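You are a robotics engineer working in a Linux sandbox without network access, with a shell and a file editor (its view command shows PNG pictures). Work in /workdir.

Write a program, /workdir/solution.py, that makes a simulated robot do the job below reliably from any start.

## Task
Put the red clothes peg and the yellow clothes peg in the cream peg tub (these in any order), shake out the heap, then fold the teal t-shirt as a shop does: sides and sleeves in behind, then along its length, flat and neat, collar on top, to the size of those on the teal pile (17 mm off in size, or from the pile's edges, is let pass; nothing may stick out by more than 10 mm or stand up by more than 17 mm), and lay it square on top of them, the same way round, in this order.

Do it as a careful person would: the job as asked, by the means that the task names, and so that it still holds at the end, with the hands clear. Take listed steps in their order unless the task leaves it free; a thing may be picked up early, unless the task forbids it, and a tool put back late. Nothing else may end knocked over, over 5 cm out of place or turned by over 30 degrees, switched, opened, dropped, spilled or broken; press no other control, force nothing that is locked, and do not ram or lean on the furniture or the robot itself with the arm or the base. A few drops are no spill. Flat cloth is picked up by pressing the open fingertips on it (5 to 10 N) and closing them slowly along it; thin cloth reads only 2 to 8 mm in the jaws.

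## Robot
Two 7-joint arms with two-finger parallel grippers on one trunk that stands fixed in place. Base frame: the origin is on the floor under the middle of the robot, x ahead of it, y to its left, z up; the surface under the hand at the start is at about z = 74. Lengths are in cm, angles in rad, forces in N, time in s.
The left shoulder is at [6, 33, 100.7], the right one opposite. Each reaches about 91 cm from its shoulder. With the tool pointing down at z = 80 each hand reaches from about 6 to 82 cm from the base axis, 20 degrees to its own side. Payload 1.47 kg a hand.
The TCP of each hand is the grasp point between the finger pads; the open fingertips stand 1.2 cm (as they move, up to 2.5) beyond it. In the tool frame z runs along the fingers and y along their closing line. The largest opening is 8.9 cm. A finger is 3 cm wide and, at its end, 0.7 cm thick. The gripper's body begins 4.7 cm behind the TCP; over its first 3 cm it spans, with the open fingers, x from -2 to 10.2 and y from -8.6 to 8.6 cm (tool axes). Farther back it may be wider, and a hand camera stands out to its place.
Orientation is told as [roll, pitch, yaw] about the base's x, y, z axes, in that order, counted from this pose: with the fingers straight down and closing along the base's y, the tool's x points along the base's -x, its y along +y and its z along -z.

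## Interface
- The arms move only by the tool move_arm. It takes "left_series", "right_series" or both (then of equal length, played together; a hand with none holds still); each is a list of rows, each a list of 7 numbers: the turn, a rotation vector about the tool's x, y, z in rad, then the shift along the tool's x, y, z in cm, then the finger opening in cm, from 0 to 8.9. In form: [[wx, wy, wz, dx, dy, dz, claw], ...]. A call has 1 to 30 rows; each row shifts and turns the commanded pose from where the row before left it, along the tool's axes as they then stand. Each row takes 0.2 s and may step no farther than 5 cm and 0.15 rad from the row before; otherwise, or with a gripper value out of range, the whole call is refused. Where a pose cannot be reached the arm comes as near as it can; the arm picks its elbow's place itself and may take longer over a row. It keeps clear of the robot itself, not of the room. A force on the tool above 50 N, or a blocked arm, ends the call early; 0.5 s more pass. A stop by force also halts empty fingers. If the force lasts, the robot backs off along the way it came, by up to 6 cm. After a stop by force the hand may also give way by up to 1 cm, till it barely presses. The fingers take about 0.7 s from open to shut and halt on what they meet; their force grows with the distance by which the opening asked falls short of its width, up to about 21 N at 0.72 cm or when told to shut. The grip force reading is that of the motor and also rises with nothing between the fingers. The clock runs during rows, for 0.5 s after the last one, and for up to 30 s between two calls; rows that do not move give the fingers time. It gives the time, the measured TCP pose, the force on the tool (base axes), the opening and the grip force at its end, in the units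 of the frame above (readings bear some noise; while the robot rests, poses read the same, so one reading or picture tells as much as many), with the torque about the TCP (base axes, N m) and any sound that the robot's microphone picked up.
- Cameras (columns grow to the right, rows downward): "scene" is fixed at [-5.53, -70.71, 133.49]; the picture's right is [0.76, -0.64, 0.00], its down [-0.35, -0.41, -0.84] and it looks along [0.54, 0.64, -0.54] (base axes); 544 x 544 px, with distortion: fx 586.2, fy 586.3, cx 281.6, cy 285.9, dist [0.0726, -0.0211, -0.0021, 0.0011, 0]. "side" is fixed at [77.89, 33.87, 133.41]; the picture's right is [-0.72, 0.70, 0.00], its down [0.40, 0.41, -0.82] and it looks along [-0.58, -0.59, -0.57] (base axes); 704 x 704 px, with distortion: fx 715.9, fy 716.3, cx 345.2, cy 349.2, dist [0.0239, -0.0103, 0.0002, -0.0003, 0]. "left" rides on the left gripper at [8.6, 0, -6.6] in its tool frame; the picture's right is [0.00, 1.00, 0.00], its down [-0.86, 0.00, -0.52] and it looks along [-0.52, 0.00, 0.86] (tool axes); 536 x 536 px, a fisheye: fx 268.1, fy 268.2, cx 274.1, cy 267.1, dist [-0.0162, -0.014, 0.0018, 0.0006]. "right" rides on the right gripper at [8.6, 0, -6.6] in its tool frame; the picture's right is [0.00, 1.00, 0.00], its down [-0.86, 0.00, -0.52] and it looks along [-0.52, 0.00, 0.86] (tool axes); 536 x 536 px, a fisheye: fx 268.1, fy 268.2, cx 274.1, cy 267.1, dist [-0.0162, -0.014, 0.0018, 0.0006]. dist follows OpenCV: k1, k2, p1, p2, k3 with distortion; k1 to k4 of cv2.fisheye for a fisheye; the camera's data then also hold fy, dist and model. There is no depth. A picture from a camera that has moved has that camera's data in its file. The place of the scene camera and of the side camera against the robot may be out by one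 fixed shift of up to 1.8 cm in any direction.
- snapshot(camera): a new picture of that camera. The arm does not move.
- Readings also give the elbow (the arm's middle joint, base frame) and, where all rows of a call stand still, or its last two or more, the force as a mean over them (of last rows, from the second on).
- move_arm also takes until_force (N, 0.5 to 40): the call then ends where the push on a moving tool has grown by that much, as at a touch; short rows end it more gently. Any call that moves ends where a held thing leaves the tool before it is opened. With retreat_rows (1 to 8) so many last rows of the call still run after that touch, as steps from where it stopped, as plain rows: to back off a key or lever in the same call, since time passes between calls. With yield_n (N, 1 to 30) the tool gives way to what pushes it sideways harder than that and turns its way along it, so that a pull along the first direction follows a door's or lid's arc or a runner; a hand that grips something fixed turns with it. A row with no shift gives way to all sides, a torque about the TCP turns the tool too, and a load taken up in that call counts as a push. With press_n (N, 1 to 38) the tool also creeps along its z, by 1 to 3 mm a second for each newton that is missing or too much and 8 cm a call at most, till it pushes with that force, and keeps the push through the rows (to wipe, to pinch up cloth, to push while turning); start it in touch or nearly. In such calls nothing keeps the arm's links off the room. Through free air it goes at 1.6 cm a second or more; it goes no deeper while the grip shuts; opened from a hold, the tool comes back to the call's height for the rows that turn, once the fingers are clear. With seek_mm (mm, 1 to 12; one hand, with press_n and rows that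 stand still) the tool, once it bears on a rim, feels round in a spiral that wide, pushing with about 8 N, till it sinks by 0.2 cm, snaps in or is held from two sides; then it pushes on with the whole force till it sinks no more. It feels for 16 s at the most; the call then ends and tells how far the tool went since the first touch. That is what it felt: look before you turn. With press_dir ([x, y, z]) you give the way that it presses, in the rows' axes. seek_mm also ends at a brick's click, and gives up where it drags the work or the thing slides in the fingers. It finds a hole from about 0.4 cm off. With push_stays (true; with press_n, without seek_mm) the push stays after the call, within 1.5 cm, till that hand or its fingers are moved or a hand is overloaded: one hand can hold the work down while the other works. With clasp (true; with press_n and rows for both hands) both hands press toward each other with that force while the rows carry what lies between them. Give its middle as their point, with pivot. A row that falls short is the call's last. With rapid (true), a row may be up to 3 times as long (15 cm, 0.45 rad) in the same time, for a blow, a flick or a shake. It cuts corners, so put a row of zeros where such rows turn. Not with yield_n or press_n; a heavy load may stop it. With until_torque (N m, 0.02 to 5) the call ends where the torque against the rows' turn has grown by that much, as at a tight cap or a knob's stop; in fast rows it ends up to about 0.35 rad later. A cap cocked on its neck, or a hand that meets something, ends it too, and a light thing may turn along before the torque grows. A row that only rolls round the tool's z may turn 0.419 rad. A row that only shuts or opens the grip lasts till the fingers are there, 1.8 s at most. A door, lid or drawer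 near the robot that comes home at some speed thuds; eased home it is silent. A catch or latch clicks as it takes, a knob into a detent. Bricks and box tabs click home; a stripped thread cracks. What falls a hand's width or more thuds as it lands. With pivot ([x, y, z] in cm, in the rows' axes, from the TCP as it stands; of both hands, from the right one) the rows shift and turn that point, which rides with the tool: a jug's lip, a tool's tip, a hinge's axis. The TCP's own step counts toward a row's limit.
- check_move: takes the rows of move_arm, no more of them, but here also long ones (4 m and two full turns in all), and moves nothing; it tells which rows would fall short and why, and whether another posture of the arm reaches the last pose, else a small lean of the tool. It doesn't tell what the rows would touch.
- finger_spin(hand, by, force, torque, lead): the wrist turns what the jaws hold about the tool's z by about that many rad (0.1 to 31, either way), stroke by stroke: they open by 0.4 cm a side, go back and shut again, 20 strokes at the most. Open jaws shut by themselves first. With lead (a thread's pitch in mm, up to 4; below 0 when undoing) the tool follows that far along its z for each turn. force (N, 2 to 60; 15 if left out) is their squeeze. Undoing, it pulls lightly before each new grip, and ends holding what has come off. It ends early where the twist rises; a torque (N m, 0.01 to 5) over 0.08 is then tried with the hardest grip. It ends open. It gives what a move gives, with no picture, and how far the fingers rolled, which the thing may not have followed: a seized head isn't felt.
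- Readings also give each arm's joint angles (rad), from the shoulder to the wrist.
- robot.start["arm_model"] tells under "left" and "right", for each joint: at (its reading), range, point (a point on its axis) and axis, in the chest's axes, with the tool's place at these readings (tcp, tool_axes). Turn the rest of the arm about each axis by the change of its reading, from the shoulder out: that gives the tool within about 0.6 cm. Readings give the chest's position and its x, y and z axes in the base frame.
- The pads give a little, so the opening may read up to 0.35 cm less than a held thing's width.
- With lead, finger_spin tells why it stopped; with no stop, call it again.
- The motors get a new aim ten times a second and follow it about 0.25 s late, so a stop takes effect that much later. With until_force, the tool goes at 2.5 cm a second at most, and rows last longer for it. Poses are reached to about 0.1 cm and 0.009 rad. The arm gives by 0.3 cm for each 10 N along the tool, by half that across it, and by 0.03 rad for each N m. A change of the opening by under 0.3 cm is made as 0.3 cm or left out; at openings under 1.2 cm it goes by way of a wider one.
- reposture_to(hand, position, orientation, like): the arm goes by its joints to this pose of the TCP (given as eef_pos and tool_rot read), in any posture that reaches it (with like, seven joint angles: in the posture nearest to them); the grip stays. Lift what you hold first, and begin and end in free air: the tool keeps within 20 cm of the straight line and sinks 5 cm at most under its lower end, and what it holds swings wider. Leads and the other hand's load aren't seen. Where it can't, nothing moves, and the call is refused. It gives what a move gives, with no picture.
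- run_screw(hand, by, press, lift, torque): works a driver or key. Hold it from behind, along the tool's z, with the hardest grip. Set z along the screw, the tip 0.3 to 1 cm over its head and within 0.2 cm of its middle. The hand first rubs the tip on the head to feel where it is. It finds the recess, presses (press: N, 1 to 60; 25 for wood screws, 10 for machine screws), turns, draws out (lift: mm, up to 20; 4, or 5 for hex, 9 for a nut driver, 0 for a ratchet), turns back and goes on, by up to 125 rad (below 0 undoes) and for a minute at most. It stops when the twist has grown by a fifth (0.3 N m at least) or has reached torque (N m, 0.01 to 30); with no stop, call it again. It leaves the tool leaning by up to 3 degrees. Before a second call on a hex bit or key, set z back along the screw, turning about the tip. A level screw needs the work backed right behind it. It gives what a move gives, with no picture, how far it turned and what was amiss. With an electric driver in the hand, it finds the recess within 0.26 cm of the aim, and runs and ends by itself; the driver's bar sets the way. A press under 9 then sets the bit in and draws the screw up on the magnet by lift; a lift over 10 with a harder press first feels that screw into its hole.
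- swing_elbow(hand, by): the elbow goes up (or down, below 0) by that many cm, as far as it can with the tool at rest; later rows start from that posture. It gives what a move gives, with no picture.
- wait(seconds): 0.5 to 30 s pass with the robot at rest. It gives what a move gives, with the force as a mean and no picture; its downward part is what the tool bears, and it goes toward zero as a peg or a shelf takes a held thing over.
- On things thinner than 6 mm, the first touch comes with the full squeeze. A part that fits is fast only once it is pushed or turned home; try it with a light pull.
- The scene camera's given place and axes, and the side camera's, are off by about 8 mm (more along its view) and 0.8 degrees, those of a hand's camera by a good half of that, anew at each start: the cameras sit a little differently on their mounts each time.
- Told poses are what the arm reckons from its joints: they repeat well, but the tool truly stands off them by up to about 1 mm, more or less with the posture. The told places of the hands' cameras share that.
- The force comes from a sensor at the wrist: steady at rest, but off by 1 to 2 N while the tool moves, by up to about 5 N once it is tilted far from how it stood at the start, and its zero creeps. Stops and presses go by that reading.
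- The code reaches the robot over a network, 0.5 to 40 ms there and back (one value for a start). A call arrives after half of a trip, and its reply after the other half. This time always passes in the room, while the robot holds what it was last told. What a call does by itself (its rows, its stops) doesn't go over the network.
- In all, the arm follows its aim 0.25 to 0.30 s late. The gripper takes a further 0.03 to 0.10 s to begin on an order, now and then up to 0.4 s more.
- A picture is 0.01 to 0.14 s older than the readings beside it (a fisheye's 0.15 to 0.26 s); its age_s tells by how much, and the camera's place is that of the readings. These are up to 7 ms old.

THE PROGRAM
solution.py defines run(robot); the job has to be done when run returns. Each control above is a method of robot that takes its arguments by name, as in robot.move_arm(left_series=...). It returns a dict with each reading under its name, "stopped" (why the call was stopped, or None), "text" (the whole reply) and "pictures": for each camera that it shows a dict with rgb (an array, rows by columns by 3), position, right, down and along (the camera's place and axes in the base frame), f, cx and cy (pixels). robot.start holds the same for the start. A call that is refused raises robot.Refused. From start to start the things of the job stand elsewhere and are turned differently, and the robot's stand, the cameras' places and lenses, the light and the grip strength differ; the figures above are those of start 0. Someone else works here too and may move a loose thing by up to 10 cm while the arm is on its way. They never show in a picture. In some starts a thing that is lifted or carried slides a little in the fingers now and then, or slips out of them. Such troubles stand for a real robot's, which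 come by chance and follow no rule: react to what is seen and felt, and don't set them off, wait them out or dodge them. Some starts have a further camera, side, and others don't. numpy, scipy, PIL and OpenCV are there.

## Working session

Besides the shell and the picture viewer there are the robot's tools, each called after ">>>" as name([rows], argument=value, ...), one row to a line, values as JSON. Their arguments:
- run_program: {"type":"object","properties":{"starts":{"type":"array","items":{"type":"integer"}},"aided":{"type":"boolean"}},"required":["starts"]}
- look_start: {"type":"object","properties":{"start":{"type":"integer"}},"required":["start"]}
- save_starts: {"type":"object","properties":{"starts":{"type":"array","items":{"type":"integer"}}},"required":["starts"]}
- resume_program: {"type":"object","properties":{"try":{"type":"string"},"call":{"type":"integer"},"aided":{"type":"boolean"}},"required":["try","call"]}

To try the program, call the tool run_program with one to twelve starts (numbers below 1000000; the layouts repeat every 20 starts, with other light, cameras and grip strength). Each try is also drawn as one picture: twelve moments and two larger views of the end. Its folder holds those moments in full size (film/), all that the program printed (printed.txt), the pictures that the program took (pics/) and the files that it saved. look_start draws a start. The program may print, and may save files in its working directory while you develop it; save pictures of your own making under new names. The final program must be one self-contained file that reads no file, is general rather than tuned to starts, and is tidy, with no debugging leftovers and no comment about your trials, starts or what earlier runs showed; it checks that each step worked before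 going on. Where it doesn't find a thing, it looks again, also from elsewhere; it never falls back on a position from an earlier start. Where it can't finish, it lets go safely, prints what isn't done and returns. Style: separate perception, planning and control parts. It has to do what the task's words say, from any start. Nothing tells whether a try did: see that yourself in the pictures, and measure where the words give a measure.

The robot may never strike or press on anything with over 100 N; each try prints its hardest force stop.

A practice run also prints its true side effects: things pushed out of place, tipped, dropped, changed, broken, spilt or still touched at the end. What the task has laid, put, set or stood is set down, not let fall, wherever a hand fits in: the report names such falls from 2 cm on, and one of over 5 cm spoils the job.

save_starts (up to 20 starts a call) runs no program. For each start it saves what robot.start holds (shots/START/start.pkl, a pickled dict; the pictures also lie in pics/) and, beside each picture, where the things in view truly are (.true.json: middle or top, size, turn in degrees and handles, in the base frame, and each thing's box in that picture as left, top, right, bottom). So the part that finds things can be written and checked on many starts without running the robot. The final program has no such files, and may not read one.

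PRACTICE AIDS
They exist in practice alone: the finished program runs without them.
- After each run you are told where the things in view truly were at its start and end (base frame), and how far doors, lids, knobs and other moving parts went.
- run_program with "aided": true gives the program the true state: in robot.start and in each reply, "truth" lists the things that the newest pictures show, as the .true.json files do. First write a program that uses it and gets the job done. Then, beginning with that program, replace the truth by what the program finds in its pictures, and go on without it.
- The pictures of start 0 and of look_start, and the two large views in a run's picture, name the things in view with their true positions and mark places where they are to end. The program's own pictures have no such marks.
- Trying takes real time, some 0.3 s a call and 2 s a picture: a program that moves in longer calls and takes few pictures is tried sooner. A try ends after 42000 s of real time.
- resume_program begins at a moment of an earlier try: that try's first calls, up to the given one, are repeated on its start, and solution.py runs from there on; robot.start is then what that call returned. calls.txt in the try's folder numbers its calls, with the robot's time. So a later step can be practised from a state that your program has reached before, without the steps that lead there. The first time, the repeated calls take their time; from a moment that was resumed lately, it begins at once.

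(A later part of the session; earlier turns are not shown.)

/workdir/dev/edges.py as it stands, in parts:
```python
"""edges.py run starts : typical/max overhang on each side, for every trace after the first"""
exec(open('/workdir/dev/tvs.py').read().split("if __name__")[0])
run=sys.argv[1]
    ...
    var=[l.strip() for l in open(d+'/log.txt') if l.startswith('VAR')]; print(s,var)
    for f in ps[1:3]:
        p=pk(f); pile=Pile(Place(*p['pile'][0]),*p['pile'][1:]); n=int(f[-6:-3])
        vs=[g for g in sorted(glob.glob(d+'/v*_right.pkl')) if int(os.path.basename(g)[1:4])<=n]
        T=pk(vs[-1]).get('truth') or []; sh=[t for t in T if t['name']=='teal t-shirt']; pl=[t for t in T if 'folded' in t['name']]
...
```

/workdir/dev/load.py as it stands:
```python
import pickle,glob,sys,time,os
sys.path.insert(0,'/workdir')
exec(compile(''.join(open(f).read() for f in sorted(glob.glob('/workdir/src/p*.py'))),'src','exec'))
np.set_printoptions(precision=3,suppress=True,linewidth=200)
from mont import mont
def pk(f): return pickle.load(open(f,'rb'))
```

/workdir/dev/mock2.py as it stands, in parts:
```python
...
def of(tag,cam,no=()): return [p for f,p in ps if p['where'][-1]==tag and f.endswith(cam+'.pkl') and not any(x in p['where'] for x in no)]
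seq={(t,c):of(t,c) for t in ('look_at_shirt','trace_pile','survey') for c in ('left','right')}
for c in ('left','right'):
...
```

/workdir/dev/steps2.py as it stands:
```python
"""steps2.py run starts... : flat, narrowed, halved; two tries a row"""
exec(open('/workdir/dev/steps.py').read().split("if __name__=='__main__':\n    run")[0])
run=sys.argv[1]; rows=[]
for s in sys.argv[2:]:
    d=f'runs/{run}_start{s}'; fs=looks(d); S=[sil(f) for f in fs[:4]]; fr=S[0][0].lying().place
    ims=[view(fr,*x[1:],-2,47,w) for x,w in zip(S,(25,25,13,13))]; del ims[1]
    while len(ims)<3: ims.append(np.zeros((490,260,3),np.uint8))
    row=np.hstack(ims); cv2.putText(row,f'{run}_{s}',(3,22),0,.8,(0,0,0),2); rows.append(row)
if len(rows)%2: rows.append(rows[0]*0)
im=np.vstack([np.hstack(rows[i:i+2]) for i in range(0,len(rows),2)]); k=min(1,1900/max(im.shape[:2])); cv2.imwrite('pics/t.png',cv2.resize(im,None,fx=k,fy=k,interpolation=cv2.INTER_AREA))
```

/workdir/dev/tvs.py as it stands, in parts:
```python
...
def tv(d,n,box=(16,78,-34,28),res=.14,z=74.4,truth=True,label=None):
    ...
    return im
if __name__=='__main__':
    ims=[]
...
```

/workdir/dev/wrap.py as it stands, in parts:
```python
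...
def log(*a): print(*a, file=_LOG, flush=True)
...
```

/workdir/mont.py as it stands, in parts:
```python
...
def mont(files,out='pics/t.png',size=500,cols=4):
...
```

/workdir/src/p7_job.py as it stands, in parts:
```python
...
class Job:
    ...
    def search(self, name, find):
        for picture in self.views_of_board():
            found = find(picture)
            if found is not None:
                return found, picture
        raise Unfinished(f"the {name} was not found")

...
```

```bash
cd /workdir; cp -r src src_035
```

```text
(no output)
```

>>> run_program(starts=[151,153,154,132,134,152,143,148,171,174,141,145], aided=true)

```text
start 151: the program ran to its end; ended at 413 s after 277 calls; force stops 0; side effects: shirt board was pushed out of place; picture: runs/035_start151/film.png
truly, at the start (base frame, cm): red clothes peg middle [37.7, -38.2, 75.6], turned -126.0 degrees; peg tub top [47.1, -40.9, 75.2], turned -89.0 degrees; yellow clothes peg middle [35.7, -43.6, 75.6], turned -85.0 degrees; teal t-shirt middle [43.1, -7.3, 77.0], its own corners (two of the hem, then the upper outer ends) [[50.2, -6.5, 74.2], [44.7, -7.1, 74.1], [39.5, 2.9, 74.1], [49.1, -14.8, 74.1]], the middle of its top edge [34.5, -4.6, 74.4], 20% lying open; folded teal t-shirt middle [40.0, -59.2, 77.9], turned -88.0 degrees; cream peg tub middle [47.1, -40.9, 76.8], turned -89.0 degrees; plywood shirt board middle [40.4, -52.5, 74.4], turned -89.0 degrees; folded teal t-shirt middle [41.0, -58.7, 75.8], turned -90.0 degrees
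truly, at the end (base frame, cm): red clothes peg middle [40.5, -21.2, 75.6], turned -126.0 degrees; peg tub top [49.9, -23.9, 75.2], turned -89.0 degrees; yellow clothes peg middle [38.5, -26.7, 75.6], turned -85.0 degrees; teal t-shirt middle [42.0, -41.5, 80.1], its own corners (two of the hem, then the upper outer ends) [[51.8, -39.7, 79.8], [50.5, -43.3, 79.8], [43.5, -45.7, 80.1], [43.1, -37.7, 79.9]], the middle of its top edge [53.1, -40.8, 79.1], 27% lying open; folded teal t-shirt middle [42.8, -42.2, 77.9], turned -88.0 degrees; folded teal t-shirt middle [43.8, -41.7, 75.8], turned -90.0 degrees; plywood shirt board middle [43.1, -35.6, 74.4], turned -89.0 degrees; cream peg tub middle [49.9, -23.9, 76.8], turned -89.0 degrees

start 153: the program ran to its end; ended at 341 s after 245 calls; force stops 0; side effects: shirt board was pushed out of place; picture: runs/035_start153/film.png
truly, at the start (base frame, cm): red clothes peg middle [37.2, -38.1, 75.6], turned -92.0 degrees; peg tub top [48.3, -42.3, 75.2], turned -96.0 degrees; yellow clothes peg middle [37.6, -42.8, 75.6], turned 75.0 degrees; teal t-shirt middle [43.1, -7.3, 77.0], its own corners (two of the hem, then the upper outer ends) [[50.2, -6.5, 74.2], [44.7, -7.1, 74.1], [39.5, 2.9, 74.1], [49.1, -14.8, 74.1]], the middle of its top edge [34.5, -4.6, 74.4], 20% lying open; folded teal t-shirt middle [38.9, -59.6, 77.9], turned -95.0 degrees; cream peg tub middle [48.3, -42.3, 76.8], turned -96.0 degrees; plywood shirt board middle [40.1, -53.0, 74.4], turned -96.0 degrees; folded teal t-shirt middle [39.9, -59.8, 75.8], turned -97.0 degrees; pink washing tub middle [63.4, 26.5, 77.5], turned -8.0 degrees
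truly, at the end (base frame, cm): red clothes peg middle [41.4, -20.2, 75.6], turned -93.0 degrees; peg tub top [52.4, -24.6, 75.2], turned -97.0 degrees; yellow clothes peg middle [41.7, -24.9, 75.6], turned 73.0 degrees; teal t-shirt middle [42.2, -41.1, 80.1], its own corners (two of the hem, then the upper outer ends) [[51.4, -40.7, 79.8], [50.5, -43.9, 80.0], [45.4, -46.9, 80.5], [45.0, -34.7, 80.1]], the middle of its top edge [53.3, -41.9, 79.1], 26% lying open; folded teal t-shirt middle [42.6, -41.7, 77.9], turned -96.0 degrees; folded teal t-shirt middle [43.6, -42.0, 75.8], turned -99.0 degrees; plywood shirt board middle [44.0, -35.1, 74.4], turned -97.0 degrees; cream peg tub middle [52.4, -24.6, 76.8], turned -97.0 degrees; pink washing tub middle [63.4, 26.5, 77.5], turned -8.0 degrees

start 154: the program ran to its end; ended at 361 s after 255 calls; force stops 0; side effects: shirt board was pushed out of place; picture: runs/035_start154/film.png
truly, at the start (base frame, cm): red clothes peg middle [37.4, -32.5, 75.6], turned -92.0 degrees; peg tub top [48.6, -36.7, 75.2], turned -96.0 degrees; yellow clothes peg middle [36.9, -37.9, 75.6], turned -92.0 degrees; teal t-shirt middle [43.1, -2.3, 77.0], its own corners (two of the hem, then the upper outer ends) [[50.2, -1.5, 74.2], [44.7, -2.1, 74.1], [39.5, 7.9, 74.1], [49.1, -9.8, 74.1]], the middle of its top edge [34.5, 0.4, 74.4], 20% lying open; folded teal t-shirt middle [39.2, -53.9, 77.9], turned -95.0 degrees; plywood shirt board middle [40.4, -47.4, 74.4], turned -96.0 degrees; folded teal t-shirt middle [40.2, -54.1, 75.8], turned -97.0 degrees; cream peg tub middle [48.6, -36.7, 76.8], turned -96.0 degrees
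truly, at the end (base frame, cm): red clothes peg middle [41.2, -17.3, 75.6], turned -92.0 degrees; peg tub top [52.2, -21.6, 75.2], turned -97.0 degrees; yellow clothes peg middle [40.5, -22.8, 75.6], turned -92.0 degrees; teal t-shirt middle [40.6, -36.3, 80.1], its own corners (two of the hem, then the upper outer ends) [[51.4, -35.8, 79.1], [39.2, -28.4, 75.9], [37.0, -49.4, 77.4], [46.5, -31.6, 80.4]], the middle of its top edge [53.6, -38.0, 79.1], 30% lying open; folded teal t-shirt middle [42.8, -39.0, 77.9], turned -93.0 degrees; folded teal t-shirt middle [43.7, -39.0, 75.8], turned -98.0 degrees; plywood shirt board middle [44.0, -32.2, 74.4], turned -96.0 degrees; cream peg tub middle [52.2, -21.6, 76.8], turned -97.0 degrees

start 132: the program ran to its end; ended at 289 s after 220 calls; force stops 0; side effects: shirt board was pushed out of place; picture: runs/035_start132/film.png
truly, at the start (base frame, cm): red clothes peg middle [42.2, -37.5, 75.6], turned -86.0 degrees; peg tub top [53.7, -40.5, 75.2], turned -90.0 degrees; yellow clothes peg middle [39.8, -42.5, 75.6], turned -92.0 degrees; teal t-shirt middle [48.1, -7.2, 77.0], its own corners (two of the hem, then the upper outer ends) [[55.2, -6.5, 74.2], [49.7, -7.1, 74.1], [44.5, 2.9, 74.1], [54.1, -14.8, 74.1]], the middle of its top edge [39.5, -4.6, 74.4], 20% lying open; folded teal t-shirt middle [46.2, -58.7, 77.9], turned -89.0 degrees; folded teal t-shirt middle [47.2, -58.3, 75.8], turned -91.0 degrees; plywood shirt board middle [46.7, -52.0, 74.4], turned -90.0 degrees; cream peg tub middle [53.7, -40.5, 76.8], turned -90.0 degrees
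truly, at the end (base frame, cm): red clothes peg middle [39.5, -17.4, 75.6], turned -87.0 degrees; peg tub top [50.9, -20.5, 75.2], turned -91.0 degrees; yellow clothes peg middle [37.0, -22.4, 75.6], turned -92.0 degrees; teal t-shirt middle [42.2, -38.8, 80.3], its own corners (two of the hem, then the upper outer ends) [[51.9, -36.9, 79.1], [46.4, -43.9, 80.9], [45.8, -42.8, 80.5], [42.5, -42.0, 81.4]], the middle of its top edge [52.9, -38.6, 79.1], 25% lying open; folded teal t-shirt middle [43.2, -38.6, 77.9], turned -89.0 degrees; folded teal t-shirt middle [44.2, -38.3, 75.8], turned -92.0 degrees; plywood shirt board middle [43.8, -31.9, 74.4], turned -91.0 degrees; cream peg tub middle [50.9, -20.5, 76.8], turned -91.0 degrees

start 134: the program ran to its end; ended at 334 s after 232 calls; force stops 0; side effects: shirt board was pushed out of place; picture: runs/035_start134/film.png
truly, at the start (base frame, cm): red clothes peg middle [37.5, -32.4, 75.6], turned -92.0 degrees; peg tub top [48.6, -36.6, 75.2], turned -96.0 degrees; yellow clothes peg middle [36.9, -37.9, 75.6], turned -92.0 degrees; teal t-shirt middle [43.1, -2.2, 77.0], its own corners (two of the hem, then the upper outer ends) [[50.2, -1.5, 74.2], [44.7, -2.1, 74.1], [39.5, 7.9, 74.1], [49.1, -9.8, 74.1]], the middle of its top edge [34.5, 0.4, 74.4], 20% lying open; folded teal t-shirt middle [39.2, -53.9, 77.9], turned -95.0 degrees; folded teal t-shirt middle [40.2, -54.1, 75.8], turned -97.0 degrees; plywood shirt board middle [40.4, -47.3, 74.4], turned -96.0 degrees; cream peg tub middle [48.6, -36.6, 76.8], turned -96.0 degrees
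truly, at the end (base frame, cm): red clothes peg middle [41.1, -16.6, 75.6], turned -92.0 degrees; peg tub top [52.2, -20.8, 75.2], turned -96.0 degrees; yellow clothes peg middle [40.5, -22.0, 75.6], turned -92.0 degrees; teal t-shirt middle [41.8, -37.8, 80.1], its own corners (two of the hem, then the upper outer ends) [[51.3, -38.6, 80.0], [48.2, -42.8, 80.3], [45.2, -44.0, 80.2], [41.5, -41.5, 80.8]], the middle of its top edge [53.3, -38.5, 79.1], 27% lying open; folded teal t-shirt middle [42.7, -38.0, 77.9], turned -95.0 degrees; folded teal t-shirt middle [43.7, -38.2, 75.8], turned -98.0 degrees; plywood shirt board middle [44.0, -31.4, 74.4], turned -96.0 degrees; cream peg tub middle [52.2, -20.8, 76.8], turned -96.0 degrees

start 152: the program ran to its end; ended at 467 s after 318 calls; force stops 0; side effects: shirt board was pushed out of place; picture: runs/035_start152/film.png
truly, at the start (base frame, cm): red clothes peg middle [42.2, -37.5, 75.6], turned -86.0 degrees; peg tub top [53.7, -40.6, 75.2], turned -90.0 degrees; yellow clothes peg middle [39.8, -42.5, 75.6], turned -92.0 degrees; teal t-shirt middle [48.1, -7.3, 77.0], its own corners (two of the hem, then the upper outer ends) [[55.2, -6.5, 74.2], [49.7, -7.1, 74.1], [44.5, 2.9, 74.1], [54.1, -14.8, 74.1]], the middle of its top edge [39.5, -4.6, 74.4], 20% lying open; folded teal t-shirt middle [46.1, -58.7, 77.9], turned -89.0 degrees; plywood shirt board middle [46.7, -52.0, 74.4], turned -90.0 degrees; folded teal t-shirt middle [47.1, -58.3, 75.8], turned -91.0 degrees; cream peg tub middle [53.7, -40.6, 76.8], turned -90.0 degrees
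truly, at the end (base frame, cm): red clothes peg middle [39.4, -17.2, 75.6], turned -86.0 degrees; peg tub top [50.9, -20.2, 75.2], turned -90.0 degrees; yellow clothes peg middle [37.0, -22.1, 75.6], turned -92.0 degrees; teal t-shirt middle [42.9, -38.0, 80.1], its own corners (two of the hem, then the upper outer ends) [[53.2, -33.6, 79.4], [52.8, -41.4, 80.2], [42.0, -43.5, 79.9], [45.2, -34.5, 79.9]], the middle of its top edge [53.6, -39.0, 79.1], 28% lying open; folded teal t-shirt middle [43.2, -38.3, 77.9], turned -89.0 degrees; folded teal t-shirt middle [44.2, -38.0, 75.8], turned -92.0 degrees; plywood shirt board middle [43.8, -31.7, 74.4], turned -90.0 degrees; cream peg tub middle [50.9, -20.2, 76.8], turned -90.0 degrees

start 143: the program ran to its end; ended at 341 s after 245 calls; force stops 0; side effects: shirt board was pushed out of place; picture: runs/035_start143/film.png
truly, at the start (base frame, cm): red clothes peg middle [44.8, -38.6, 75.6], turned 154.0 degrees; peg tub top [55.6, -43.3, 75.2], turned -91.0 degrees; yellow clothes peg middle [44.0, -45.5, 75.6], turned -87.0 degrees; teal t-shirt middle [48.1, -7.2, 77.0], its own corners (two of the hem, then the upper outer ends) [[55.2, -6.5, 74.2], [49.7, -7.1, 74.1], [44.5, 2.9, 74.1], [54.1, -14.8, 74.1]], the middle of its top edge [39.5, -4.6, 74.4], 20% lying open; folded teal t-shirt middle [47.7, -61.3, 77.9], turned -90.0 degrees; folded teal t-shirt middle [48.7, -61.0, 75.8], turned -93.0 degrees; plywood shirt board middle [48.3, -54.6, 74.4], turned -91.0 degrees; cream peg tub middle [55.6, -43.3, 76.8], turned -91.0 degrees; pink washing tub middle [59.4, 29.5, 77.5], turned 14.0 degrees
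truly, at the end (base frame, cm): red clothes peg middle [41.2, -17.3, 75.6], turned 154.0 degrees; peg tub top [52.0, -22.0, 75.2], turned -92.0 degrees; yellow clothes peg middle [40.4, -24.2, 75.6], turned -88.0 degrees; teal t-shirt middle [43.2, -39.5, 80.1], its own corners (two of the hem, then the upper outer ends) [[53.2, -37.7, 79.3], [52.2, -42.9, 79.9], [45.7, -40.5, 79.9], [41.4, -40.6, 80.3]], the middle of its top edge [54.5, -39.8, 79.1], 27% lying open; folded teal t-shirt middle [44.0, -39.9, 77.9], turned -90.0 degrees; folded teal t-shirt middle [45.0, -39.7, 75.8], turned -93.0 degrees; plywood shirt board middle [44.7, -33.3, 74.4], turned -92.0 degrees; cream peg tub middle [52.0, -22.0, 76.8], turned -92.0 degrees; pink washing tub middle [59.4, 29.5, 77.5], turned 14.0 degrees

start 148: the program ran to its end; ended at 342 s after 245 calls; force stops 0; side effects: shirt board was pushed out of place; picture: runs/035_start148/film.png
truly, at the start (base frame, cm): red clothes peg middle [37.8, -29.9, 75.6], turned 140.0 degrees; peg tub top [48.6, -34.7, 75.2], turned -88.0 degrees; yellow clothes peg middle [37.3, -37.6, 75.6], turned -84.0 degrees; teal t-shirt middle [43.1, -2.2, 77.0], its own corners (two of the hem, then the upper outer ends) [[50.2, -1.5, 74.2], [44.7, -2.1, 74.1], [39.5, 7.9, 74.1], [49.1, -9.8, 74.1]], the middle of its top edge [34.5, 0.4, 74.4], 20% lying open; folded teal t-shirt middle [41.9, -53.1, 77.9], turned -86.0 degrees; folded teal t-shirt middle [43.1, -52.5, 75.8], turned -89.0 degrees; plywood shirt board middle [42.1, -46.4, 74.4], turned -88.0 degrees; cream peg tub middle [48.6, -34.7, 76.8], turned -88.0 degrees
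truly, at the end (base frame, cm): red clothes peg middle [38.7, -17.6, 75.6], turned 140.0 degrees; peg tub top [49.6, -22.4, 75.2], turned -87.0 degrees; yellow clothes peg middle [38.2, -25.4, 75.6], turned -83.0 degrees; teal t-shirt middle [41.9, -40.3, 80.1], its own corners (two of the hem, then the upper outer ends) [[50.6, -38.0, 80.0], [50.7, -42.3, 79.9], [44.9, -45.5, 79.9], [44.3, -35.9, 79.9]], the middle of its top edge [52.9, -38.8, 79.1], 26% lying open; folded teal t-shirt middle [42.9, -40.8, 77.9], turned -86.0 degrees; folded teal t-shirt middle [44.1, -40.2, 75.8], turned -89.0 degrees; plywood shirt board middle [43.1, -34.1, 74.4], turned -87.0 degrees; cream peg tub middle [49.6, -22.4, 76.8], turned -87.0 degrees

start 171: the program ran to its end; ended at 527 s after 351 calls; force stops 0; side effects: shirt board was pushed out of place; picture: runs/035_start171/film.png
truly, at the start (base frame, cm): red clothes peg middle [37.7, -38.2, 75.6], turned -126.0 degrees; peg tub top [47.1, -40.9, 75.2], turned -89.0 degrees; yellow clothes peg middle [35.7, -43.6, 75.6], turned -85.0 degrees; teal t-shirt middle [43.1, -7.3, 77.0], its own corners (two of the hem, then the upper outer ends) [[50.2, -6.5, 74.2], [44.7, -7.1, 74.1], [39.5, 2.9, 74.1], [49.1, -14.8, 74.1]], the middle of its top edge [34.5, -4.6, 74.4], 20% lying open; folded teal t-shirt middle [40.0, -59.2, 77.9], turned -88.0 degrees; cream peg tub middle [47.1, -40.9, 76.8], turned -89.0 degrees; folded teal t-shirt middle [41.0, -58.7, 75.8], turned -90.0 degrees; plywood shirt board middle [40.4, -52.5, 74.4], turned -89.0 degrees
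truly, at the end (base frame, cm): red clothes peg middle [41.2, -22.0, 75.6], turned -127.0 degrees; peg tub top [50.6, -24.9, 75.2], turned -90.0 degrees; yellow clothes peg middle [39.1, -27.4, 75.6], turned -86.0 degrees; teal t-shirt middle [42.4, -43.0, 80.1], its own corners (two of the hem, then the upper outer ends) [[51.8, -38.5, 79.6], [51.1, -46.1, 80.1], [44.7, -50.3, 79.9], [42.6, -44.8, 80.3]], the middle of its top edge [54.0, -43.3, 79.1], 28% lying open; folded teal t-shirt middle [43.1, -43.1, 77.9], turned -89.0 degrees; folded teal t-shirt middle [44.1, -42.6, 75.8], turned -91.0 degrees; plywood shirt board middle [43.6, -36.4, 74.4], turned -90.0 degrees; cream peg tub middle [50.6, -24.9, 76.8], turned -90.0 degrees

start 174: the program ran to its end; ended at 294 s after 217 calls; force stops 0; side effects: shirt board was pushed out of place; picture: runs/035_start174/film.png
truly, at the start (base frame, cm): red clothes peg middle [37.4, -32.5, 75.6], turned -92.0 degrees; peg tub top [48.6, -36.7, 75.2], turned -96.0 degrees; yellow clothes peg middle [36.9, -37.9, 75.6], turned -92.0 degrees; teal t-shirt middle [43.1, -2.3, 77.0], its own corners (two of the hem, then the upper outer ends) [[50.2, -1.5, 74.2], [44.7, -2.1, 74.1], [39.5, 7.9, 74.1], [49.1, -9.8, 74.1]], the middle of its top edge [34.5, 0.4, 74.4], 20% lying open; folded teal t-shirt middle [39.2, -53.9, 77.9], turned -95.0 degrees; folded teal t-shirt middle [40.2, -54.1, 75.8], turned -97.0 degrees; plywood shirt board middle [40.4, -47.4, 74.4], turned -96.0 degrees; cream peg tub middle [48.6, -36.7, 76.8], turned -96.0 degrees
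truly, at the end (base frame, cm): red clothes peg middle [41.5, -16.4, 75.6], turned -93.0 degrees; peg tub top [52.6, -20.7, 75.2], turned -97.0 degrees; yellow clothes peg middle [40.9, -21.9, 75.6], turned -93.0 degrees; teal t-shirt middle [42.5, -37.7, 80.1], its own corners (two of the hem, then the upper outer ends) [[51.9, -35.4, 80.1], [51.2, -42.6, 80.0], [44.3, -43.5, 79.8], [44.5, -30.1, 79.8]], the middle of its top edge [53.8, -38.9, 79.1], 29% lying open; folded teal t-shirt middle [43.0, -37.9, 77.9], turned -95.0 degrees; folded teal t-shirt middle [44.0, -38.1, 75.8], turned -98.0 degrees; plywood shirt board middle [44.3, -31.3, 74.4], turned -97.0 degrees; cream peg tub middle [52.6, -20.7, 76.8], turned -97.0 degrees

start 141: the program ran to its end; ended at 218 s after 170 calls; force stops 0; side effects: shirt board was pushed out of place; picture: runs/035_start141/film.png
truly, at the start (base frame, cm): red clothes peg middle [38.3, -33.5, 75.6], turned -95.0 degrees; peg tub top [49.2, -38.2, 75.2], turned -99.0 degrees; yellow clothes peg middle [35.1, -39.7, 75.6], turned -104.0 degrees; teal t-shirt middle [44.9, 0.3, 77.0], its own corners (two of the hem, then the upper outer ends) [[37.8, -0.5, 74.2], [43.3, 0.1, 74.1], [48.5, -9.9, 74.1], [38.9, 7.8, 74.1]], the middle of its top edge [53.5, -2.4, 74.4], 20% lying open; folded teal t-shirt middle [39.1, -55.1, 77.9], turned -97.0 degrees; folded teal t-shirt middle [40.1, -55.4, 75.8], turned -100.0 degrees; plywood shirt board middle [40.6, -48.5, 74.4], turned -99.0 degrees; cream peg tub middle [49.2, -38.2, 76.8], turned -99.0 degrees
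truly, at the end (base frame, cm): red clothes peg middle [42.1, -15.4, 75.6], turned -95.0 degrees; peg tub top [53.0, -20.2, 75.2], turned -99.0 degrees; yellow clothes peg middle [38.9, -21.6, 75.6], turned -104.0 degrees; teal t-shirt middle [42.3, -36.7, 80.2], its own corners (two of the hem, then the upper outer ends) [[52.6, -34.7, 79.1], [51.2, -39.7, 79.8], [44.9, -40.0, 79.9], [45.2, -34.7, 80.5]], the middle of its top edge [53.1, -38.0, 79.1], 27% lying open; folded teal t-shirt middle [42.8, -36.9, 77.9], turned -98.0 degrees; folded teal t-shirt middle [43.8, -37.3, 75.8], turned -100.0 degrees; plywood shirt board middle [44.3, -30.4, 74.4], turned -99.0 degrees; cream peg tub middle [53.0, -20.2, 76.8], turned -99.0 degrees; pink washing tub middle [60.5, 33.7, 77.5], turned 17.0 degrees

start 145: the program ran to its end; ended at 215 s after 171 calls; force stops 0; side effects: shirt board was pushed out of place; picture: runs/035_start145/film.png
truly, at the start (base frame, cm): red clothes peg middle [35.3, -33.8, 75.6], turned -80.0 degrees; peg tub top [47.1, -35.6, 75.2], turned -84.0 degrees; yellow clothes peg middle [35.9, -39.3, 75.6], turned -80.0 degrees; teal t-shirt middle [44.9, 0.3, 77.0], its own corners (two of the hem, then the upper outer ends) [[37.8, -0.5, 74.2], [43.3, 0.1, 74.1], [48.5, -9.9, 74.1], [38.9, 7.8, 74.1]], the middle of its top edge [53.5, -2.4, 74.4], 20% lying open; folded teal t-shirt middle [41.4, -54.4, 77.9], turned -83.0 degrees; folded teal t-shirt middle [42.6, -53.5, 75.8], turned -86.0 degrees; cream peg tub middle [47.1, -35.6, 76.8], turned -84.0 degrees; plywood shirt board middle [41.3, -47.8, 74.4], turned -84.0 degrees; pink washing tub middle [68.0, 32.1, 77.5], turned -6.0 degrees
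truly, at the end (base frame, cm): red clothes peg middle [36.6, -19.8, 75.6], turned -80.0 degrees; peg tub top [48.4, -21.7, 75.2], turned -84.0 degrees; yellow clothes peg middle [37.2, -25.3, 75.6], turned -80.0 degrees; teal t-shirt middle [41.9, -40.3, 80.1], its own corners (two of the hem, then the upper outer ends) [[51.1, -35.8, 79.4], [51.6, -42.2, 79.9], [44.8, -46.6, 79.8], [42.5, -36.1, 79.9]], the middle of its top edge [52.8, -38.8, 79.1], 27% lying open; folded teal t-shirt middle [42.7, -40.4, 77.9], turned -83.0 degrees; folded teal t-shirt middle [43.9, -39.6, 75.8], turned -86.0 degrees; plywood shirt board middle [42.5, -33.8, 74.4], turned -84.0 degrees; cream peg tub middle [48.4, -21.7, 76.8], turned -84.0 degrees
```

```bash
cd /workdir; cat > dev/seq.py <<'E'
import glob,re,sys
for d in sorted(glob.glob(f'runs/{sys.argv[1]}_start*')):
    out=[]; last=''
    for l in open(d+'/log.txt'):
        if '> lying' in l:
            m=re.search(r"\('(\w+)', '(\w+)', ([\d.]+), array\(\[ *([-\d.]+)",l)
            out.append(f"{m[1]}-{m[2]}{float(m[3]):.0f}@{float(m[4]):.0f}" if m else '.')
        elif '> hands_would_cross' in l and 'TURN' in l: out.append('T')
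        elif '> end_pinches' in l: out.append('S')
        elif '> sleeve_pinches' in l and out[-1]!='V': out.append('V')
        elif '> shoulders_smooth False' in l: out.append('pleat')
        elif 'Mishap' in l: out.append('!'+l.split("'")[1])
        elif '> side_fold' in l: out.append('F')
        elif '> packet_is_neat' in l: out.append('neat' if 'True' in l else 'NOTNEAT')
        elif '> overhang' in l: out.append(f'ov{float(l.split()[-1]):.2f}')
        elif l.startswith(('END','TIMEOUT')): out.append(l.strip())
    print(d[5:],' '.join(out))
E
python dev/seq.py 035; sed -i 's/for f in ps\[1:3\]/for f in ps[1:]/' dev/edges.py; python dev/edges.py 035 151 153 154 132 134 152 143 148 171 174 141 145 | sed 's/, None//'
```

```text
035_start132 . S UP-hem30@52 T dn-FLAT30@68 V dn-hem31@57 dn-FLAT32@70 F F neat ov0.36 END 3195
035_start134 . S UP-hem30@53 T dn-FLAT30@68 V dn-hem31@57 dn-hem31@69 V dn-hem31@62 dn-FLAT31@69 F F neat ov0.58 END 3415
035_start141 . S dn-hem30@51 dn-FLAT31@69 F F neat ov0.73 ov0.35 END 2217
035_start143 . S UP-hem30@52 T dn-hem30@69 V dn-hem29@59 dn-FLAT31@68 pleat V dn-hem31@60 dn-FLAT31@69 F F neat ov0.51 ov0.45 END 3800
035_start145 . S dn-hem30@50 dn-FLAT30@68 F F neat ov0.53 ov0.36 END 2220
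035_start148 . S UP-hem30@52 T dn-FLAT31@69 V dn-hem32@59 dn-FLAT32@68 pleat V dn-hem32@59 dn-FLAT32@68 F F neat ov0.61 ov0.25 END 3780
035_start151 . S UP-hem30@52 T dn-hem29@68 V dn-hem31@59 dn-FLAT30@68 pleat V dn-hem31@58 dn-FLAT31@68 pleat V dn-hem32@58 dn-FLAT31@68 F F neat ov0.90 ov0.57 END 3934
035_start152 . S UP-hem30@53 T dn-FLAT30@69 V dn-hem32@59 dn-FLAT31@68 pleat V dn-hem32@59 dn-FLAT31@68 pleat V dn-hem32@58 dn-FLAT31@69 pleat V dn-hem32@59 dn-FLAT31@68 F F neat ov0.93 ov0.83 END 4538
035_start153 . S UP-hem29@52 T dn-FLAT31@68 V dn-hem32@59 dn-FLAT32@68 pleat V dn-hem32@59 dn-FLAT32@68 F F neat ov0.41 END 3696
035_start154 . S UP-hem30@52 T dn-FLAT29@68 V dn-hem31@59 dn-FLAT30@69 pleat V dn-hem32@59 dn-FLAT32@68 F F NOTNEAT ov2.68 ov1.83 END 3621
035_start171 . S UP-hem30@53 T dn-FLAT30@68 V dn-hem31@59 dn-FLAT32@68 pleat V dn-hem32@59 dn-FLAT32@69 pleat V dn-hem32@59 dn-FLAT32@68 pleat V dn-hem32@58 dn-FLAT32@69 pleat V dn-hem32@60 dn-FLAT31@69 F F neat ov0.55 ov0.45 END 4906
035_start174 . S UP-hem30@52 T dn-FLAT31@69 V dn-hem32@59 dn-FLAT30@69 F F NOTNEAT ov1.70 ov0.79 END 3050
151 ['VAR 151']
    near -0.17/0.06@ -1.7  far -0.72/0.19@ -4.0  left  0.58/0.90@ -9.8  right  0.10/0.29@ -3.8 | shirt [([-0.8, 0.4], 81.9)] pile [[0.0, -0.3], [1.0, 0.2]]
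    near -0.08/0.15@ -1.2  far -0.89/0.28@  5.6  left  0.47/0.57@ -2.2  right  0.09/0.36@ -4.6 | shirt [([-0.8, 0.4], 82.0)] pile [[0.0, -0.3], [1.0, 0.2]]
153 ['VAR 153']
    near  0.03/0.23@ -0.5  far -0.77/0.41@ -4.9  left  0.04/0.18@  8.0  right -0.11/0.23@  7.3 | shirt [([-0.9, 0.3], 82.0)] pile [[-0.4, -0.2], [0.7, -0.4]]
154 ['VAR 154']
    near  0.07/1.12@ -1.7  far -0.81/0.18@  5.8  left  1.19/2.68@ -6.7  right  0.60/1.68@ -3.9 | shirt [([-2.6, 2.4], 82.8)] pile [[-0.1, -0.3], [0.9, -0.4]]
    near  0.12/0.85@ -2.4  far -0.76/0.20@ -3.8  left  0.92/1.83@ -6.1  right  0.78/1.63@ -1.5 | shirt [([-2.5, 2.0], 83.3)] pile [[-0.0, -0.5], [0.9, -0.4]]
132 ['VAR 132']
    near -0.11/0.03@  1.2  far -1.35/0.09@  5.5  left -0.03/0.14@  3.9  right  0.11/0.36@ -7.7 | shirt [([-1.2, -0.4], 82.3)] pile [[-0.2, -0.2], [0.8, 0.1]]
134 ['VAR 134']
    near -0.03/0.17@ -0.5  far -0.63/0.58@ -4.7  left -0.02/0.15@  8.7  right  0.16/0.40@ -4.1 | shirt [([-1.1, -0.1], 81.9)] pile [[-0.2, -0.3], [0.9, -0.4]]
152 ['VAR 152']
    near  0.08/0.26@ -2.3  far -0.56/0.18@  5.3  left  0.71/0.93@ -3.9  right  0.12/0.45@ -8.1 | shirt [([-0.6, -0.1], 81.9)] pile [[-0.3, -0.3], [0.7, 0.0]]
    near -0.08/0.07@ -3.5  far -0.41/0.18@  5.6  left  0.56/0.83@ -3.3  right  0.32/0.47@ -6.2 | shirt [([-0.6, 0.0], 81.9)] pile [[-0.3, -0.3], [0.7, 0.0]]
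143 ['VAR 143']
    near -0.01/0.09@  2.3  far -0.71/0.14@ -5.5  left  0.26/0.51@-10.1  right  0.04/0.35@ -5.5 | shirt [([-0.8, 0.3], 82.0)] pile [[-0.0, -0.1], [1.0, 0.1]]
    near -0.11/0.06@  0.3  far -0.61/0.24@ -5.6  left  0.08/0.26@  6.1  right  0.18/0.45@ -5.7 | shirt [([-0.8, 0.3], 82.0)] pile [[-0.0, -0.1], [1.0, 0.1]]
148 ['VAR 148']
    near  0.07/0.29@ -1.3  far -1.02/0.31@ -3.6  left  0.23/0.61@  7.5  right -0.12/0.03@ -8.8 | shirt [([-1.1, 0.3], 82.0)] pile [[-0.2, -0.2], [1.1, 0.3]]
    near  0.06/0.25@ -0.6  far -1.08/0.09@ -3.8  left -0.01/0.20@ -4.6  right -0.00/0.14@  7.1 | shirt [([-1.1, 0.3], 82.0)] pile [[-0.2, -0.2], [1.1, 0.3]]
171 ['VAR 171']
    near -0.07/0.15@ -2.1  far -0.31/0.55@  4.8  left  0.36/0.52@  8.0  right  0.23/0.35@  2.6 | shirt [([-0.9, -0.0], 81.7)] pile [[-0.2, -0.3], [0.8, 0.2]]
    near  0.03/0.15@ -3.0  far -0.38/0.45@  4.5  left -0.06/0.08@-10.6  right  0.25/0.37@  7.2 | shirt [([-0.9, -0.1], 81.7)] pile [[-0.2, -0.3], [0.8, 0.2]]
174 ['VAR 174']
    near -0.07/0.10@ -0.9  far -0.52/0.57@ -5.7  left  0.47/0.97@-10.0  right  1.04/1.70@ -7.4 | shirt [([-0.7, -0.1], 82.1)] pile [[-0.2, -0.2], [0.8, -0.3]]
    near -0.13/0.05@ -0.5  far -0.42/0.76@ -5.5  left  0.47/0.70@ -4.6  right  0.54/0.79@ -7.4 | shirt [([-0.7, -0.1], 82.1)] pile [[-0.2, -0.2], [0.8, -0.3]]
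141 ['VAR 141']
    near -0.13/0.05@ -1.2  far -0.68/0.24@ -4.9  left  0.03/0.73@  7.5  right  0.40/0.63@ -3.4 | shirt [([-0.7, -0.1], 82.4)] pile [[-0.2, -0.2], [0.9, -0.5]]
    near -0.12/0.08@ -1.0  far -0.75/0.22@ -4.8  left  0.06/0.26@  7.0  right  0.22/0.35@  8.2 | shirt [([-0.7, -0.1], 82.5)] pile [[-0.2, -0.2], [0.9, -0.5]]
145 ['VAR 145']
    near  0.01/0.21@ -1.5  far -1.02/0.20@ -4.9  left  0.15/0.46@  5.8  right  0.36/0.53@ -9.7 | shirt [([-1.0, 0.0], 82.0)] pile [[-0.3, -0.3], [1.0, 0.5]]
    near -0.08/0.13@ -1.8  far -1.01/0.30@ -4.9  left  0.17/0.36@ -6.0  right  0.21/0.31@ -2.6 | shirt [([-1.0, 0.0], 82.0)] pile [[-0.3, -0.2], [1.0, 0.5]]
```

```bash
cd /workdir; cat > dev/allk.py <<'E'
"""allk.py run cols starts... : all looks"""
exec(open('/workdir/dev/tvs.py').read().split("if __name__")[0])
run=sys.argv[1]; ims=[]; cols=int(sys.argv[2])
for s in sys.argv[3:]:
    s,_,rng=s.partition(':'); d=f'runs/{run}_start{s}'
    fs=[f for f in sorted(glob.glob(d+'/v*_right.pkl')) if 'look_at_shirt' in pk(f)['where']]
    for f in eval(f'fs[{rng.replace("_",":") or ":"}]'):
        ims.append(tv(d,int(f.split('/v')[-1][:3]),box=(20,76,-32,24),res=.14))
mont(ims,size=min(400,1900//cols),cols=cols)
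E
python dev/allk.py 035 6 154:3_ 174:3_9 171:3_9
```

```text
(no output)
```

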